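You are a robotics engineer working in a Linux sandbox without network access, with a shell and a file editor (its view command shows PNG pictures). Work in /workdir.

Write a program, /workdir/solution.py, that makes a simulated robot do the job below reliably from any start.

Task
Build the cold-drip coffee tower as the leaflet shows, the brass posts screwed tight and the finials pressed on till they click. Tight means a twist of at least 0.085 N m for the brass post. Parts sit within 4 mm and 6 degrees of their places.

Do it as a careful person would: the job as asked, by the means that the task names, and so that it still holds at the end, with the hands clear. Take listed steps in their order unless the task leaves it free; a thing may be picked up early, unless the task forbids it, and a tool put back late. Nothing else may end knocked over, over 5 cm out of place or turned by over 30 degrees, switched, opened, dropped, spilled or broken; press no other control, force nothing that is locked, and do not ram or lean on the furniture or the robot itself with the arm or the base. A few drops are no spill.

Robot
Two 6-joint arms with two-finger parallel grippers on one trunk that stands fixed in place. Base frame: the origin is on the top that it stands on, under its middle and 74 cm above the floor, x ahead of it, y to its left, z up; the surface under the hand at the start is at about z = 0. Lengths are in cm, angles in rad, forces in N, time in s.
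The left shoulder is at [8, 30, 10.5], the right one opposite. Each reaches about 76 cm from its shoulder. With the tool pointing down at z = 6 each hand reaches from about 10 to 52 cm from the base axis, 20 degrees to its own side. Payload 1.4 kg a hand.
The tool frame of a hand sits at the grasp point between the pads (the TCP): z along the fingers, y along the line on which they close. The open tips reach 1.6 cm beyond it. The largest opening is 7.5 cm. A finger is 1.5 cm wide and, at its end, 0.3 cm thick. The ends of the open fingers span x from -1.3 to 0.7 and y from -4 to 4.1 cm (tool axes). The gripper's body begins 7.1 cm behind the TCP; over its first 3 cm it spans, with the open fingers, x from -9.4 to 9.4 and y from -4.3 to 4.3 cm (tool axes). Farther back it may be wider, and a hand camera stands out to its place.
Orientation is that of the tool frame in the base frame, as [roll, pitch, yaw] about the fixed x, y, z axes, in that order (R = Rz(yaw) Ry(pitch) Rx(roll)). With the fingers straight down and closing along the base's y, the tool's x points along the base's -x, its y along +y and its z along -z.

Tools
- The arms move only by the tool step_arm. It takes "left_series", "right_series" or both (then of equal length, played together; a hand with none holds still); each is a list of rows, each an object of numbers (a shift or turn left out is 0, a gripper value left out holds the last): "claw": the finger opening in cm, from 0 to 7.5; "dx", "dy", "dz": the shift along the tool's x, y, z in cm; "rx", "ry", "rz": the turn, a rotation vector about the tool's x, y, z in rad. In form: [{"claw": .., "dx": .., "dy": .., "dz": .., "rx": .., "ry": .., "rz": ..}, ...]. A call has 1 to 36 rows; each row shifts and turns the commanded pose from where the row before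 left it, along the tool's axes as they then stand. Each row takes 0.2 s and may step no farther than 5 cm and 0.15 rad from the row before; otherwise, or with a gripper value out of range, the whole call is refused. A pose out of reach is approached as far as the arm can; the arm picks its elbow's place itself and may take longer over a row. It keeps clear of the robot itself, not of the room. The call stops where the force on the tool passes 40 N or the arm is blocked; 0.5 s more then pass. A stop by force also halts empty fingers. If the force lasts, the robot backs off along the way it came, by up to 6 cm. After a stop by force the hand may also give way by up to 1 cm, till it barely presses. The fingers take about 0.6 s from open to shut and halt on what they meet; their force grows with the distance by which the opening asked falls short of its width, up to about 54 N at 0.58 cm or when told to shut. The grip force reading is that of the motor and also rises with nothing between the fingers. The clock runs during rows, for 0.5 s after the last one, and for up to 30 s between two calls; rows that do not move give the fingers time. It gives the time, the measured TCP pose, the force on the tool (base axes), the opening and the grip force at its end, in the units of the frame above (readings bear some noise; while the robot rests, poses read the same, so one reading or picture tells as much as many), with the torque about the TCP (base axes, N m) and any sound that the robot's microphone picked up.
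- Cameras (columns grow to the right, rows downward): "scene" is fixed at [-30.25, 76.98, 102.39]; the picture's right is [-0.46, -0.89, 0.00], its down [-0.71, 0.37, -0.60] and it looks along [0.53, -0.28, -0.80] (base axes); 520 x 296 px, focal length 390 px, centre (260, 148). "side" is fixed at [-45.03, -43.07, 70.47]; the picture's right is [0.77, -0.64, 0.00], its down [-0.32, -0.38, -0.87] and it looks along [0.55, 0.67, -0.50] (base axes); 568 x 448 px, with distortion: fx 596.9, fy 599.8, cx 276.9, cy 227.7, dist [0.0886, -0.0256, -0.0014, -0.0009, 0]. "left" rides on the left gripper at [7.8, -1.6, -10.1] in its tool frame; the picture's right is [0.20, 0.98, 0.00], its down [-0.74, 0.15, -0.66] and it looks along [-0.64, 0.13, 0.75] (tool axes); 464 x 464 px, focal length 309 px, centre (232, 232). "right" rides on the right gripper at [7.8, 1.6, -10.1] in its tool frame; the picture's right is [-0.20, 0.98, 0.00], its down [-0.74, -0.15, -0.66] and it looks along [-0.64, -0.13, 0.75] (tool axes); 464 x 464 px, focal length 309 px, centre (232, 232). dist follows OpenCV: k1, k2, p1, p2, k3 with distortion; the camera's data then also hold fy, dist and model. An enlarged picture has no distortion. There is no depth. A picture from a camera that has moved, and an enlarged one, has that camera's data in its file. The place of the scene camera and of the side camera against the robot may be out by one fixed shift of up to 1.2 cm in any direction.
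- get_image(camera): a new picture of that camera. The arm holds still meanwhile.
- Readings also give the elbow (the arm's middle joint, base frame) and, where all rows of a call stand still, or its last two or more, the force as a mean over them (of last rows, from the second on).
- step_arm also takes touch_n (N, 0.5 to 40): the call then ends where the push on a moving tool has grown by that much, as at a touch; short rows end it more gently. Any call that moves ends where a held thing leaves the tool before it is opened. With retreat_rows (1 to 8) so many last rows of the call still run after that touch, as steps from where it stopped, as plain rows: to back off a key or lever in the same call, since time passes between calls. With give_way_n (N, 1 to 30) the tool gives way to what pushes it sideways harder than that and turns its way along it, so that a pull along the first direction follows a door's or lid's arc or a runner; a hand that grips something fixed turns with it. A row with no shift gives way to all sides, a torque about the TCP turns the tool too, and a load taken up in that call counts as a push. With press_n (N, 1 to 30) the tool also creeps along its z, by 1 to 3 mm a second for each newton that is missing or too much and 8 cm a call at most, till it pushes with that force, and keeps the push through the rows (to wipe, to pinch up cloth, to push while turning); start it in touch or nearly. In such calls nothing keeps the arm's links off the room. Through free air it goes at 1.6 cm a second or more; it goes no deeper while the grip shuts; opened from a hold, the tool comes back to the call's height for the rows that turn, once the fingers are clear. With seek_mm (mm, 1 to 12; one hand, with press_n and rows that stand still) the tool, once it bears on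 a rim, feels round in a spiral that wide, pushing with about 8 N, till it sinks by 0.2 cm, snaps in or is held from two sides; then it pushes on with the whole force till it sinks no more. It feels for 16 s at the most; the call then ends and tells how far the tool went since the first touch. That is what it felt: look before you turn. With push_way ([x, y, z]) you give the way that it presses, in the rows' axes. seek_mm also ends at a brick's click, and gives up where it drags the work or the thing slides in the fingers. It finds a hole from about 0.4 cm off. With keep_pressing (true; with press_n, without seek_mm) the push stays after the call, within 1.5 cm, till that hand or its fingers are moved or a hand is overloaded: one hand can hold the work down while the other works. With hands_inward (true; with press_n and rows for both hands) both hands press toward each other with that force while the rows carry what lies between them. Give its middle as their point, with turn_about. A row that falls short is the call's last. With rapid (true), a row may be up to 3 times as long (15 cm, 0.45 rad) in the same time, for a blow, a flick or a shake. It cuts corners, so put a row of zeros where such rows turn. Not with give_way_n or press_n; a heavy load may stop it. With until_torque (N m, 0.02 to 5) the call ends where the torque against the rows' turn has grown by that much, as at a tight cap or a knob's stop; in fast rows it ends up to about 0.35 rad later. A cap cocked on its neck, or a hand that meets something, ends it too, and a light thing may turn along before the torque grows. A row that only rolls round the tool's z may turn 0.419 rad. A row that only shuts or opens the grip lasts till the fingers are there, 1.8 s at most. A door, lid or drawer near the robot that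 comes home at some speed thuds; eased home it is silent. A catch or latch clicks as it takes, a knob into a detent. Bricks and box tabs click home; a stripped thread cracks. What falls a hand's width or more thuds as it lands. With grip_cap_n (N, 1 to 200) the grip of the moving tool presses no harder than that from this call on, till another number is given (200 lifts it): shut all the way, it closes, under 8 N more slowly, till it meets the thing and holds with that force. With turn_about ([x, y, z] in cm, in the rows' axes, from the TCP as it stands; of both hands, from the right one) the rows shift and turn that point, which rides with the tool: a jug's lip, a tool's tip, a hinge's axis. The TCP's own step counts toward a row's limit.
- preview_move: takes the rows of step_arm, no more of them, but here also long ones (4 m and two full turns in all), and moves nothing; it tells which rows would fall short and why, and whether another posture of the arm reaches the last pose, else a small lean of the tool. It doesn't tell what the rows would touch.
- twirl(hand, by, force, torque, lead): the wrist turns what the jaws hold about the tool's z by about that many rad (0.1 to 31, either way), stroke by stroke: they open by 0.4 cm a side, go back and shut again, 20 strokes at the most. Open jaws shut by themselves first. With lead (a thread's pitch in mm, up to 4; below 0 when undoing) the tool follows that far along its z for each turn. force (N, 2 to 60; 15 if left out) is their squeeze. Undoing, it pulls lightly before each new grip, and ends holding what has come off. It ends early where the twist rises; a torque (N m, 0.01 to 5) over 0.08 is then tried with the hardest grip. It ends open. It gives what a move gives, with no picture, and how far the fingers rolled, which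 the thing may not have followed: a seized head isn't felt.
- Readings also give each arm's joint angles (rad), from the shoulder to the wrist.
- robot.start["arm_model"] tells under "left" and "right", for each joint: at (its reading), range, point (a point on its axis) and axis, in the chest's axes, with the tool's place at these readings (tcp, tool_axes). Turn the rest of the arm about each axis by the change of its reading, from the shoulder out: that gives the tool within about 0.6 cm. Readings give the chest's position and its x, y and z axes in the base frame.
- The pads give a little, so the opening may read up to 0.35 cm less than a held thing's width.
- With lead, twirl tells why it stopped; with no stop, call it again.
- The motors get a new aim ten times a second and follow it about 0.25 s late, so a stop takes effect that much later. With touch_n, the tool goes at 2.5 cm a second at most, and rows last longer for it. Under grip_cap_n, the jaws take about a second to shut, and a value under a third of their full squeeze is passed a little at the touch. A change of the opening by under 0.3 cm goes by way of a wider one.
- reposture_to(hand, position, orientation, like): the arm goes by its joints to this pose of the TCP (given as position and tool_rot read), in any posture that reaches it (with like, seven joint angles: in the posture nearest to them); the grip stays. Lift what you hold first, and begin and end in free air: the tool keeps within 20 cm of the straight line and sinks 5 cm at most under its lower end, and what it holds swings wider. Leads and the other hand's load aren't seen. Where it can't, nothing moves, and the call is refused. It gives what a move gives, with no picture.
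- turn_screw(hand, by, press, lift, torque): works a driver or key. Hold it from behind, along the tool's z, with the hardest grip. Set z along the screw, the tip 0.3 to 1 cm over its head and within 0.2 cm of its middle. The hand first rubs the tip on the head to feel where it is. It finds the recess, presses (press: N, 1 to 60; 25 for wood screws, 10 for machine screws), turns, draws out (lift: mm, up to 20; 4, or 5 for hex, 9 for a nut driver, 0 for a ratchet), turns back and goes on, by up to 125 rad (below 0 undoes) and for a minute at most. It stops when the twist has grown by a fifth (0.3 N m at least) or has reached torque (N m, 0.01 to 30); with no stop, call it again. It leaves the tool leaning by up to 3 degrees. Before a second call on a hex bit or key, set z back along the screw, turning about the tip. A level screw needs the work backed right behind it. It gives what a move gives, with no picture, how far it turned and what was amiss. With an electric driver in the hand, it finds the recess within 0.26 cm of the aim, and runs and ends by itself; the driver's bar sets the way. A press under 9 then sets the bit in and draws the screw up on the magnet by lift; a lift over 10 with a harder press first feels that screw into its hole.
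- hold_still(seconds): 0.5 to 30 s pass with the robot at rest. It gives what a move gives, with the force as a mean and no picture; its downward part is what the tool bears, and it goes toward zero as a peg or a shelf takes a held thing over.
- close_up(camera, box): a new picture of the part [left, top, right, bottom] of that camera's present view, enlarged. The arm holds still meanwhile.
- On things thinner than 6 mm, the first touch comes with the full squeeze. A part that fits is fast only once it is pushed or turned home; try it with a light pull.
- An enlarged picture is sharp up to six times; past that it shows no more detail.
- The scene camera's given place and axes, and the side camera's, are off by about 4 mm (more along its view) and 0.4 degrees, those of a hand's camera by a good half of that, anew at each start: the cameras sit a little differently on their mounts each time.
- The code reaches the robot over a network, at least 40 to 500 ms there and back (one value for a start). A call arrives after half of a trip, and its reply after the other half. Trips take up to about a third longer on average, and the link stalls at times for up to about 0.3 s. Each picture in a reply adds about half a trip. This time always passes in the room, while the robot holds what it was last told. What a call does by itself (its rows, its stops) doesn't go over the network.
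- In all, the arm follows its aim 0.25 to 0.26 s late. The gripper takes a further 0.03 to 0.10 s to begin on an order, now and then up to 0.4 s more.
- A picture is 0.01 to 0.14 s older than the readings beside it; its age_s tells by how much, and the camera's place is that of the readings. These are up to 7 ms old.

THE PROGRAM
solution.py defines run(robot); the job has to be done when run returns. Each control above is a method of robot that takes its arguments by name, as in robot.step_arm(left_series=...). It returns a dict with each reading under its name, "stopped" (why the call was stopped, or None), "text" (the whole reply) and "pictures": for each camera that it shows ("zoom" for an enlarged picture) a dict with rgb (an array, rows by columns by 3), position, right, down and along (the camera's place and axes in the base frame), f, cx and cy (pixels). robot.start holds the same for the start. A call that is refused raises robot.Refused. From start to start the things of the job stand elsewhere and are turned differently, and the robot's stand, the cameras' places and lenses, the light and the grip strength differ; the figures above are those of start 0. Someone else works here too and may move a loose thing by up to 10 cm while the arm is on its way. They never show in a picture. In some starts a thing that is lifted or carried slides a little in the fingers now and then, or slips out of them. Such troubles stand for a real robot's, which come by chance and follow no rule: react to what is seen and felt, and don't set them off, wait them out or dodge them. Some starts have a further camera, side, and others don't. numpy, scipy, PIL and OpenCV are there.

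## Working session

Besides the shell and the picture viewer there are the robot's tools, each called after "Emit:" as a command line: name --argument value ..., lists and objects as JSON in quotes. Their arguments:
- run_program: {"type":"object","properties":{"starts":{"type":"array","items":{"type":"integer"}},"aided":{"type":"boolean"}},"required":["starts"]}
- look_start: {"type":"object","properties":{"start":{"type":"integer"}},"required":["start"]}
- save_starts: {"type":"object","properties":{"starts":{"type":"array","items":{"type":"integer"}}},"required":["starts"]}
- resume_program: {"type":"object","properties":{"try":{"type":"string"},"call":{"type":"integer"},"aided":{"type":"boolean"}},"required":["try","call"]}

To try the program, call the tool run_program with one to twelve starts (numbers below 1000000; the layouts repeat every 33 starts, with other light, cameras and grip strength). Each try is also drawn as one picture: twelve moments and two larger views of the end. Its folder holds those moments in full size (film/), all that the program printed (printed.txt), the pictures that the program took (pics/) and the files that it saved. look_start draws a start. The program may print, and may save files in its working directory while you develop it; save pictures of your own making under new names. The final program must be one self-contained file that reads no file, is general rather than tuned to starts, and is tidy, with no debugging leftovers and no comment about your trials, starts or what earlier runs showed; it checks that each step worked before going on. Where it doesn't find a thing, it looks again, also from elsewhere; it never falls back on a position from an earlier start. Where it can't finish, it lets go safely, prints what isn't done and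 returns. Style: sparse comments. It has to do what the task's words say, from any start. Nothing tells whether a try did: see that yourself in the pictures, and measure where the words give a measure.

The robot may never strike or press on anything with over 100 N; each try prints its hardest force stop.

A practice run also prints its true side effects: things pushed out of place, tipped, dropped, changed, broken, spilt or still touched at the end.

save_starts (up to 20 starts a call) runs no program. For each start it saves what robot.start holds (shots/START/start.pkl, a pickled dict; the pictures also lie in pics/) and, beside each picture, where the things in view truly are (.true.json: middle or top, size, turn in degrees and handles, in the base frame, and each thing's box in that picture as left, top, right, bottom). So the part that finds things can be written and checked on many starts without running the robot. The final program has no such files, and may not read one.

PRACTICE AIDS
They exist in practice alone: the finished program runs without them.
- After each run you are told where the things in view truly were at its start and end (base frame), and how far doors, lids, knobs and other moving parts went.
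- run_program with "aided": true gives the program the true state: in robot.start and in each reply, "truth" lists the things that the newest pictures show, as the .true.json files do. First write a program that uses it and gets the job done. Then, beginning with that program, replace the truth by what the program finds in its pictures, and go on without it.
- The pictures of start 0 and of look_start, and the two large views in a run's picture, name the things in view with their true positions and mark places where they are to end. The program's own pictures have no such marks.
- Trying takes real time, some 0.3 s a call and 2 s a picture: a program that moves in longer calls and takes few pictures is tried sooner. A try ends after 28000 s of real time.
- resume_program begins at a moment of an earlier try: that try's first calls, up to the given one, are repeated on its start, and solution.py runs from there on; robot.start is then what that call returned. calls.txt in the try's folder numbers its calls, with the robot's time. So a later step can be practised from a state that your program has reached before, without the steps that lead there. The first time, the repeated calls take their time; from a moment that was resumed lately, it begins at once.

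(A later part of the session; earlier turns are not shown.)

```bash
cd /workdir; ls; ls dev my runs; wc -l dev/*; cat dev/base.py
```

```text
dev
my
pics
runs
shots
solution.py
start0
dev:
ba.py
ba1.py
ba2.py
base.py
geo.json
geo.py
tour1.py
tour2.py
tour3.py
tour4.py

my:
a.png
b.png
kin.py
lay.py
layouts.json
leaf.png
m.py
mont.py
mont0.png
mont1.png
mont2.png
mont3.png

runs:
003_start1
004_start0
005_start0
006_start0
007_start0
007_start14
007_start26
008_start0
009_start0
009_start1
009_start11
009_start12
009_start2
009_start3
009_start4
009_start5
009_start6
009_start7
009_start8
009_start9
   52 dev/ba.py
   42 dev/ba1.py
    9 dev/ba2.py
   90 dev/base.py
    0 dev/geo.json
  125 dev/geo.py
   36 dev/tour1.py
   17 dev/tour2.py
   33 dev/tour3.py
   30 dev/tour4.py
  434 total
import numpy as np, pickle, time, cv2
from scipy.spatial.transform import Rotation
np.set_printoptions(precision=3,suppress=True,linewidth=170)
def rot(v): return cv2.Rodrigues(np.asarray(v,float).reshape(3))[0]
def logr(R): return Rotation.from_matrix(R).as_rotvec()
def rx(a): c,s=np.cos(a),np.sin(a); return np.array([[1,0,0],[0,c,-s],[0,s,c]])
def ry(a): c,s=np.cos(a),np.sin(a); return np.array([[c,0,s],[0,1,0],[-s,0,c]])
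def rz(a): c,s=np.cos(a),np.sin(a); return np.array([[c,-s,0],[s,c,0],[0,0,1]])
def T(R=np.eye(3),p=(0,0,0)):
    M=np.eye(4);M[:3,:3]=R;M[:3,3]=p;return M
def inv(M): return T(M[:3,:3].T,-M[:3,:3].T@M[:3,3])
R0=np.array([[0,0,1.],[0,1,0],[-1,0,0]])
SG={'left':1,'right':-1}
L1=26.4;L2=np.hypot(24.5,6);B2=np.arctan2(6,24.5)
def canon(side,q):
    s=SG[side];return np.array([-s*q[0],q[1],q[3]-np.pi/2,q[4],s*(q[5]-np.pi/2),-s*q[6]])
LIM={'left':np.array([[-3.019,2.583],[-1.535,2.059],[-1.535,1.483],[-1.535,1.535],[-1.535,1.535],[-2.059,2.059]])}
LIM['right']=LIM['left'].copy();LIM['right'][0]=[-2.583,3.019]
def fk(side,a,full=False):
    R=rz(a[0]);p=np.array([6,30*SG[side],10.5])+R@[2,0,0];P=[p]
    R=R@ry(a[1]);p=p+R@[0,0,L1];P.append(p)
    R=R@ry(a[2]);p=p+R@[24.5,0,6];P.append(p)
    R=R@ry(a[3]);p=p+R@[7.4,0,0];P.append(p)
    R=R@rz(a[4])@rx(a[5])@R0;p=p+R@[4.4,0,16.63]
    return (T(R,p),np.array(P)) if full else T(R,p)
def ik(side,M):
    R=M[:3,:3];w=M[:3,3]-R@[4.4,0,16.63]-[6,30*SG[side],10.5]
    a0=np.arctan2(w[1],w[0]);N=rz(-a0)@R@R0.T
    a4=np.arcsin(np.clip(N[1,0],-1,1));ph=np.arctan2(-N[2,0],N[0,0]);a5=np.arctan2(-N[1,2],N[1,1])
    u=np.hypot(w[0],w[1])-2-7.4*np.cos(ph);v=w[2]+7.4*np.sin(ph);d=np.hypot(u,v)
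    c=(L1**2+d*d-L2**2)/(2*L1*d)
    if abs(c)>1:return None
    a1=np.arctan2(u,v)-np.arccos(c)
    e=np.arctan2(-(v-L1*np.cos(a1)),u-L1*np.sin(a1))+B2
    return np.array([a0,a1,e-a1,ph-e,a4,a5])
def margin(side,a): return -9 if a is None else min((a-LIM[side][:,0]).min(),(LIM[side][:,1]-a).min())
def tool(p,head,pitch,roll=0):
    return T(rz(head)@ry(np.pi/2-pitch)@rx(roll)@R0,p)
def radial(side,p): return np.arctan2(p[1]-30*SG[side],p[0]-6)
def readpose(r,side): return T(Rotation.from_euler('xyz',r[side+'_tool_rot']).as_matrix(),r[side+'_position'])
def campose(p): return T(np.array([p['right'],p['down'],p['along']]).T,p['position'])
class Bot:
    def __init__(s,robot):
        s.robot=robot;s.r=robot.start;s.n=0;s.log=[];s.cmd={k:readpose(s.r,k) for k in SG};s.truth=robot.start.get('truth')
    def call(s,name,tag=None,**kw):
        r=getattr(s.robot,name)(**kw);s.n+=1
        if 'left_position' in r:s.r=r
        s.truth=r.get('truth')
        e={k:v for k,v in r.items() if k!='pictures'};e['pics']={k:{a:b for a,b in v.items() if a!='rgb'} for k,v in r.get('pictures',{}).items()}
        s.log.append(dict(n=s.n,name=name,tag=tag,kw=kw,r=e,last={k:v for k,v in s.r.items() if k not in('pictures','truth','text')},cmd=dict(s.cmd)))
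        return r
    def save(s): pickle.dump(s.log,open('log.pkl','wb'))
    def pose(s,side): return readpose(s.r,side)
    def q(s,side): return canon(side,s.r[side+'_joint angles'])
    def rows(s,side,poses,claw=None):
        out=[];A=s.cmd[side]
        for B in poses:
            D=inv(A)@B;w=logr(D[:3,:3]);A=B
            row=dict(zip(('dx','dy','dz','rx','ry','rz'),map(float,[*D[:3,3],*w])))
            if claw is not None:row['claw']=claw
            out.append(row)
        s.cmd[side]=A
        return out
    def play(s,side,poses,claw=None,**kw):
        for i in range(0,len(poses),36):
            r=s.call('step_arm',**{side+'_series':s.rows(side,poses[i:i+36],claw)},**kw)
            if r['stopped'] or 'out of reach' in r['text']:
                print('STOP',r['stopped'],[l for l in r['text'].split('\n') if 'reach' in l]);s.cmd[side]=s.pose(side);break
        return r
    def path(s,f,step=3.5,turn=0.13):
        u=np.linspace(0,1,41);Ps=[f(x) for x in u]
        c=np.r_[0,np.cumsum([max(np.linalg.norm(B[:3,3]-A[:3,3])/step,np.linalg.norm(logr(A[:3,:3].T@B[:3,:3]))/turn,1e-9) for A,B in zip(Ps,Ps[1:])])]
        n=int(np.ceil(c[-1]));w=np.r_[0.5,np.ones(max(n-1,0)),0.5,0.2] if c[-1]>0.6 else np.ones(1)
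        return [f(x) for x in np.interp(np.cumsum(w)/w.sum()*c[-1],c,u)]
    def movej(s,side,M,claw=None,**kw):
        a=ik(side,s.cmd[side]);b=ik(side,M)
        assert margin(side,b)>0,(b,M)
        return s.play(side,s.path(lambda u:fk(side,a+(b-a)*u)),claw,**kw)
    def movel(s,side,M,claw=None,step=3.0,**kw):
        A=s.cmd[side];w=logr(A[:3,:3].T@M[:3,:3])
        return s.play(side,s.path(lambda u:T(A[:3,:3]@rot(w*u),A[:3,3]+(M[:3,3]-A[:3,3])*u),step),claw,**kw)
    def err(s,side):
        A=s.cmd[side];B=s.pose(side)
        return np.r_[B[:3,3]-A[:3,3],np.degrees(logr(B[:3,:3]@A[:3,:3].T))]
    def pic(s,cam,box=None,tag=None):
        if box is None:return s.call('get_image',tag,camera=cam)['pictures'][cam]
        return s.call('close_up',tag,camera=cam,box=[int(b) for b in box])['pictures']['zoom']
def proj(p,X):
    c=(np.asarray(X,float)-p['position'])@np.array([p['right'],p['down'],p['along']]).T
    return c[...,:2]/c[...,2:]*p['f']+[p['cx'],p['cy']]
```

```bash
cd /workdir; cat dev/geo.py; cat dev/geo.json; cat dev/tour4.py; cat my/m.py
```

```text
import sys;sys.path.insert(0,'/workdir/dev')
from base import *
import json,glob
G=dict(baseR=8.5,baseH=2.2,rubH=1.0,pockR=2.9,bolt=5.6,studR=0.3,studH=3.6,
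 deckR=7.0,deckH=1.0,deckBore=2.0,deckHole=0.5,
 postR=0.85,brassH=9.6,blackH=8.8,tipR=0.4,tipTaper=0.7,tipR2=0.22,
 vFlR=0.9,vFl0=1.7,vFl1=2.1,vStem=0.25,vKnob0=7.4,vKnobR=0.45,vTap=0.5,vR2=0.3,
 finR=0.9,finH=1.5,finR2=0.5,
 bkR=2.8,bkBore=2.5,nR=2.4,nBore=2.15,nFoot=1.5,nFootR=1.9,wR=2.9,wBore=2.65,wFoot=1.5,wFootR=1.9,
 colR=2.8,colBore=1.2,colPlug=0.7,colPlugR=2.4,sprR=2.4,sprBore=0.3,sprPlug=0.7,sprPlugR=2.0,lidR=2.9,lidBore=0.7,lidPlug=0.7,lidPlugR=2.5,
 filR=2.0,filH=0.3,filStem=0.3,filKnob0=2.6,filKnobR=0.55)
try: G.update(json.load(open('/workdir/dev/geo.json')))
except Exception: pass
def shapes(G):
    g=type('g',(),G);S={}
    ring=[(g.bolt*np.cos(a),g.bolt*np.sin(a)) for a in np.arange(3)*2*np.pi/3]
    # x,y,z0,z1,r0,r1,bore,edges: b bottom,t top,s sides,i bore top
    S['base']=[(0,0,0,g.rubH,g.baseR,g.baseR,0,'b'),(0,0,g.rubH,g.baseH,g.baseR,g.baseR,g.pockR,'btsij')]+[(x,y,g.baseH,g.studH,g.studR,g.studR,0,'st') for x,y in ring]
    S['deck']=[(0,0,0,g.deckH,g.deckR,g.deckR,g.deckBore,'btsij')]+[(x,y,g.deckH,g.deckH,g.deckHole,g.deckHole,0,'t') for x,y in ring]
    for n,h,H in(('brass',g.brassH,11.8),('black',g.blackH,11.0)):
        S[n]=[(0,0,0,h,g.postR,g.postR,0,'bts'),(0,0,h,H-g.tipTaper,g.tipR,g.tipR,0,'bs'),(0,0,H-g.tipTaper,H,g.tipR,g.tipR2,0,'ts')]
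    S['valve']=[(0,0,g.vFl0,g.vFl1,g.vFlR,g.vFlR,0,'tb'),(0,0,g.vFl1,g.vKnob0,g.vStem,g.vStem,0,'s'),(0,0,g.vKnob0,9.4-g.vTap,g.vKnobR,g.vKnobR,0,'bs'),(0,0,9.4-g.vTap,9.4,g.vKnobR,g.vR2,0,'ts')]
    S['finial']=[(0,0,0,g.finH,g.finR,g.finR,0,'bs'),(0,0,g.finH,2.2,g.finR,g.finR2,0,'ts')]
    S['beaker']=[(0,0,0,7.4,g.bkR,g.bkR,g.bkBore,'btsi')]
    S['narrow']=[(0,0,0,g.nFoot,g.nFootR,g.nFootR,0,'bs'),(0,0,g.nFoot,6.6,g.nR,g.nR,g.nBore,'btsi')]
    S['wide']=[(0,0,0,g.wFoot,g.wFootR,g.wFootR,0,'bs'),(0,0,g.wFoot,7.2,g.wR,g.wR,g.wBore,'btsi')]
    for n,k in(('collar','col'),('spreader','spr'),('lid','lid')):
        S[n]=[(0,0,0,G[k+'Plug'],G[k+'PlugR'],G[k+'PlugR'],0,'bs'),(0,0,G[k+'Plug'],1.7,G[k+'R'],G[k+'R'],G[k+'Bore'],'btsi')]
    S['filter']=[(0,0,0,g.filH,g.filR,g.filR,0,'bt'),(0,0,g.filH,g.filKnob0,g.filStem,g.filStem,0,'s'),(0,0,g.filKnob0,3.7,g.filKnobR,g.filKnobR,0,'bts')]
    return S
GLASS=('beaker','narrow','wide')
NAMES={'tall glass beaker':'beaker','beaker collar':'collar','narrow coffee glass':'narrow','stemmed steel filter':'filter','steel drip spreader':'spreader','wide water glass':'wide','wooden water lid':'lid','brass drip valve':'valve','round deck':'deck','black post':'black','brass post':'brass','brass finial':'finial'}
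def xf(M,X): return X@M[:3,:3].T+M[:3,3]
def point(sol,kind,a,u):
    x,y,z0,z1,r0,r1,bore,_=sol
    r,z={'b':(r0,z0),'t':(r1,z1),'i':(bore,z1),'j':(bore,z0),'s':(r0+(r1-r0)*u,z0+(z1-z0)*u)}[kind]
    return np.c_[x+r*np.cos(a),y+r*np.sin(a),z+0*a]
def samples(shape,c,f,gap=4):
    out=[]
    for k,sol in enumerate(shape):
        x,y,z0,z1,r0,r1,bore,E=sol
        d=c-[x,y,(z0+z1)/2];px=f/np.linalg.norm(d)
        for e in E:
            if e=='s':
                rho=np.hypot(*d[:2]);q=((r0+r1)/2+(r1-r0)/(z1-z0)*d[2])/rho
                if abs(q)>0.95: continue
                n=int(np.clip((z1-z0)*px*rho/np.linalg.norm(d)/gap,1,40));u=np.tile((np.arange(n)+.5)/n*.9+.05,2)
                a=np.arctan2(d[1],d[0])+np.repeat([-1,1],n)*np.arccos(q)
                X=point(sol,e,a,u);D=point(sol,e,a,u+.01)-X
            else:
                r={'b':r0,'t':r1}.get(e,bore);n=int(np.clip(6.3*r*px/gap,8,160));a=np.arange(n)*2*np.pi/n;u=0*a
                X=point(sol,e,a,u);D=np.c_[-np.sin(a),np.cos(a),0*a]*.01
            out.append((k,e,a,u,X,D))
    return out
def hidden(shape,X,c,m=0.03):
    h=np.zeros(len(X),bool);D=c-X
    for x,y,z0,z1,r0,r1,bore,_ in shape:
        if z1-z0<2*m: continue
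        P=X[:,:2]-[x,y];r=min(r0,r1)-m
        with np.errstate(all='ignore'):
            ta=(z0+m-X[:,2])/D[:,2];tb=(z1-m-X[:,2])/D[:,2]
            A=(D[:,:2]**2).sum(1);B=(P*D[:,:2]).sum(1);s=np.sqrt(B*B-A*((P*P).sum(1)-r*r))
            lo=np.maximum(np.maximum(np.minimum(ta,tb),(-B-s)/A),0);hi=np.minimum(np.minimum(np.maximum(ta,tb),(-B+s)/A),1)
            k=lo<hi
            if bore: k&=np.maximum(np.linalg.norm(P+D[:,:2]*lo[:,None],axis=1),np.linalg.norm(P+D[:,:2]*hi[:,None],axis=1))>bore+m
        h|=k
    return h
def load(path):
    p=json.load(open(path+'.json'));p['rgb']=cv2.imread(path+'.png')[:,:,::-1].copy();return p
def pj(p,Xc): return Xc[:,:2]/Xc[:,2:]*[p['f'],p.get('fy',p['f'])]+[p['cx'],p['cy']]
GRIP=[np.array(v,float) for v in ([[150,168],[157,172],[150,240],[112,400],[235,385],[255,362],[303,362],[312,210],[324,199],[356,245],[420,312],[470,385],[470,470],[-5,470],[-5,290],[115,208]],)]
def visible(p,C,bodies,S,gap=4,grip=None,only=None):
    out=[];h,w=p['rgb'].shape[:2]
    for i,(kind,M) in enumerate(bodies):
        if only is not None and i not in only: continue
        A=inv(C)@M;c=inv(A)[:3,3]
        sm=samples(S[kind],c,p['f'],gap)
        X=np.vstack([s[4] for s in sm]);D=np.vstack([s[5] for s in sm])
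        Xc=xf(A,X);u=pj(p,Xc);ok=(Xc[:,2]>2)&(u>4).all(1)&(u<[w-4,h-4]).all(1)
        if not ok.any(): continue
        t=pj(p,xf(A,X+D))-u;t/=np.linalg.norm(t,axis=1)[:,None]+1e-12
        for kj,Mj in bodies:
            if kj in GLASS and Mj is not M: continue
            B=inv(Mj)@M;hh=hidden(S[kj] if kj not in GLASS else [s[:6]+(0,'') for s in S[kj]],xf(B,X),xf(B,c[None])[0]);ok&=~hh
        if grip is not None:
            u0=(u-[p['cx'],p['cy']])/p['f']*309.4+232
            ok&=np.array([cv2.pointPolygonTest(grip.astype(np.float32),(float(a),float(b)),True)<-3 for a,b in u0])
        meta=[(s[0],s[1],a,b) for s in sm for a,b in zip(s[2],s[3])]
        out.append((i,X[ok],u[ok],np.c_[-t[:,1],t[:,0]][ok],[m for m,o in zip(meta,ok) if o]))
    return out
def profile(p,u,n,L):
    im=p.setdefault('F',cv2.GaussianBlur(p['rgb'].astype(np.float32),(0,0),0.7))
    s=np.arange(-L-1,L+1.01,0.5);t=np.c_[n[:,1],-n[:,0]];acc=0
    for k in(-1.2,0,1.2):
        P=(u+k*t-0.5)[:,None]+s[None,:,None]*n[:,None]
        acc=acc+cv2.remap(im,P[...,0].astype(np.float32),P[...,1].astype(np.float32),cv2.INTER_LINEAR,borderMode=cv2.BORDER_REPLICATE)/3
    g=np.linalg.norm(acc[:,2:]-acc[:,:-2],axis=2)
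    return s[1:-1],g
def edges(p,u,n,L):
    s,g=profile(p,u,n,L)
    pk=(g[:,1:-1]>=g[:,:-2])&(g[:,1:-1]>g[:,2:])
    sc=np.where(pk,np.minimum(g[:,1:-1],12)*np.exp(-.5*(s[1:-1]/(L*.6))**2),0)
    k=sc.argmax(1)+1;i=np.arange(len(u));a,b,c=g[i,k-1],g[i,k],g[i,k+1]
    return s[k]+0.25*(a-c)/np.minimum(a-2*b+c,-1e-6),np.where(sc.max(1)>0,b,0)
def shift(p,u,n,R):
    im=cv2.GaussianBlur(p['rgb'].astype(np.float32),(0,0),1.5)
    gx=cv2.Sobel(im,-1,1,0)/8;gy=cv2.Sobel(im,-1,0,1)/8;acc=np.zeros((2*R+1,2*R+1))
    k=np.round(np.arctan2(n[:,1],n[:,0])/np.pi*8).astype(int)%8
    for j in range(8):
        a=j*np.pi/8;along=np.linalg.norm(gx*np.cos(a)+gy*np.sin(a),axis=2);ac=np.linalg.norm(gy*np.cos(a)-gx*np.sin(a),axis=2)
        e=np.pad(np.maximum(along-ac,0)/(along+3),R)
        for x,y in np.floor(u[k==j]).astype(int): acc+=e[y:y+2*R+1,x:x+2*R+1]
    y,x=np.unravel_index(acc.argmax(),acc.shape);return np.array([x-R,y-R]),acc.max()/len(u)
def draw(p,vis,sc=2):
    im=cv2.resize(p['rgb'][:,:,::-1],None,fx=sc,fy=sc,interpolation=cv2.INTER_CUBIC).copy()
    im=np.clip(255*(im/255.)**0.75,0,255).astype(np.uint8)
    for v in vis:
        for x,y in v[2]: cv2.circle(im,(int((x*sc-.5)*16),int((y*sc-.5)*16)),12,(0,255,0),-1,cv2.LINE_AA,4)
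    return im
def twist(C,d): return C@T(rot(d[3:]),d[:3])
def world0():
    B=[]
    for t in json.load(open('/workdir/shots/0/pics/000_left.true.json'))['things']:
        B.append([NAMES[t['name']],T(rz(np.radians(t['yaw'])),[*t['centre'][:2],t['foot_top_z'][0]])])
    return B
{"baseR": 8.574, "baseH": 2.364, "rubH": 1.272, "pockR": 2.921, "bolt": 5.503, "studR": 0.267, "studH": 3.505, "deckR": 6.989, "deckH": 0.986, "deckBore": 2.006, "deckHole": 0.469, "postR": 0.834, "brassH": 9.552, "blackH": 8.809, "tipR": 0.401, "tipTaper": 0.428, "tipR2": 0.23, "vFlR": 0.891, "vFl0": 1.713, "vFl1": 2.151, "vStem": 0.26, "vKnob0": 7.507, "vKnobR": 0.486, "vTap": 0.418, "vR2": 0.302, "finR": 0.889, "finH": 1.553, "finR2": 0.508, "bkR": 2.802, "bkBore": 2.549, "nR": 2.397, "nBore": 2.147, "nFoot": 1.536, "nFootR": 1.72, "wR": 2.902, "wBore": 2.65, "wFoot": 1.763, "wFootR": 1.696, "colR": 2.761, "colBore": 1.196, "colPlug": 0.678, "colPlugR": 2.4, "sprR": 2.371, "sprBore": 0.274, "sprPlug": 0.724, "sprPlugR": 1.986, "lidR": 2.861, "lidBore": 0.711, "lidPlug": 0.672, "lidPlugR": 2.458, "filR": 2.011, "filH": 0.287, "filStem": 0.326, "filKnob0": 2.614, "filKnobR": 0.541}def both(b,goal):
    P={}
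    for s,M in goal.items():
        a=ik(s,b.cmd[s]);c=ik(s,M);assert margin(s,c)>0,(s,c)
        P[s]=b.path(lambda u:fk(s,a+(c-a)*u))
    n=max(map(len,P.values()))
    r=b.call('step_arm',**{s+'_series':b.rows(s,p+[p[-1]]*(n-len(p))) for s,p in P.items()})
    if r['stopped'] or 'out of reach' in r['text']: print('STOP',r['stopped'],r['text'])
def pol(s,a,r,z,pitch): return tool([6+r*np.cos(np.radians(a)),30*SG[s]+r*np.sin(np.radians(a)),z],np.radians(a),np.radians(pitch))
def run(robot):
    b=Bot(robot)
    up={}
    for s in SG:
        a=ik(s,b.cmd[s]);a[1]-=0.22;up[s]=fk(s,a)
    both(b,up)
    both(b,{'left':pol('left',-5,20,22,20),'right':pol('right',-35,20,22,20)})
    pic=b.pic('scene',tag='scene')
    if 'side' in robot.start['pictures']: b.pic('side',tag='side')
    g=np.array([[x,y,3] for x in range(2,68,5) for y in range(-58,84,5)]);u=proj(pic,g);ok=((u>0)&(u<[520,296])).all(1);u=u[ok]
    d=np.linalg.norm(np.array([35,10,0])-pic['position']);z=np.clip(d/pic['f']/0.13,2,3.5);w,h=520/z,296/z
    lo=np.maximum(u.min(0)-5,0);hi=np.minimum(u.max(0)+5,[520,296])
    for y in np.linspace(lo[1],hi[1]-h,int(np.ceil((hi[1]-lo[1]-h)/(h*.8)))+1):
        v=u[(u[:,1]>y)&(u[:,1]<y+h)];l=max(v[:,0].min()-5,0);r=min(v[:,0].max()+5,520);l=min(l,520-w)
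        for x in np.linspace(l,max(r-w,l),int(np.ceil(max(r-l-w,0)/(w*.85)))+1): b.pic('scene',[x,y,x+w,y+h],tag='tile')
    for (al,ar),(r,z,p) in [((-5,-35),(20,22,20)),((30,0),(20,22,20)),((30,0),(17,16.5,0)),((-15,35),(17,16.5,0)),((-60,-40),(17,16.5,0)),((-75,35),(20,22,20)),((-40,70),(20,22,20))]:
        both(b,{'left':pol('left',al,r,z,p),'right':pol('right',ar,r,z,p)})
        b.pic('left',tag='hand');b.pic('right',tag='hand')
    b.call('step_arm',left_series=[{'claw':1.7}]*5,right_series=[{'claw':1.7}]*5)
    b.pic('left',tag='own');b.pic('right',tag='own')
    b.save()
import sys,glob,cv2,numpy as np
# usage: m.py out cols size files...
out,cols,size=sys.argv[1],int(sys.argv[2]),int(sys.argv[3]);fs=sys.argv[4:]
rows=(len(fs)+cols-1)//cols
ims=[]
for f in fs:
    im=cv2.imread(f);s=size/im.shape[1]
    im=cv2.resize(im,None,fx=s,fy=s,interpolation=cv2.INTER_AREA if s<1 else cv2.INTER_CUBIC)
    cv2.putText(im,f.split('/')[-1][:-4],(3,14),0,0.5,(0,255,255),1);ims.append(im)
h=max(i.shape[0] for i in ims)
M=np.zeros((rows*h,cols*size,3),np.uint8)
for j,im in enumerate(ims): M[j//cols*h:j//cols*h+im.shape[0],j%cols*size:j%cols*size+im.shape[1]]=im[:,:size]
cv2.imwrite(out,M)
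```

View /workdir/start0/pics/000_scene.png

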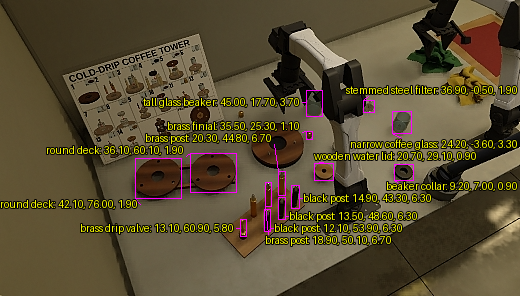

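View /workdir/start0/pics/000_side.png

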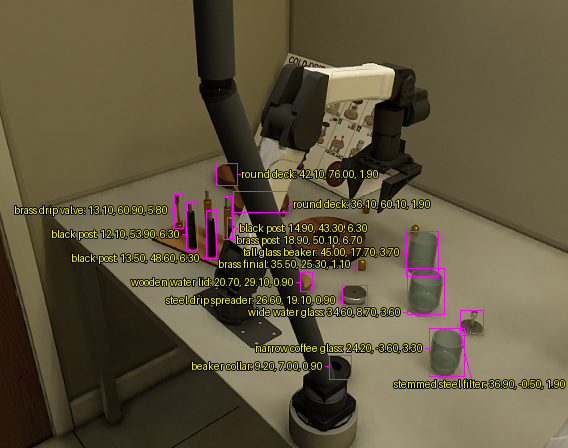

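```bash
cd /workdir; ls runs/009_start1/pics | grep png | tr '\n' ' '; python my/m.py my/a.png 4 480 runs/009_start1/pics/*_{scene,side,zoom}.png; python my/m.py my/b.png 5 380 runs/009_start1/pics/*_{left,right}.png
```

```text
000_left.png 000_right.png 000_scene.png 000_side.png 003_scene.png 004_side.png 005_zoom.png 006_zoom.png 007_zoom.png 008_zoom.png 009_zoom.png 010_zoom.png 012_left.png 013_right.png 016_left.png 017_right.png 019_left.png 020_right.png 023_left.png 024_right.png 026_left.png 027_right.png 030_left.png 031_right.png 033_left.png 034_right.png 037_left.png 038_right.png 
```

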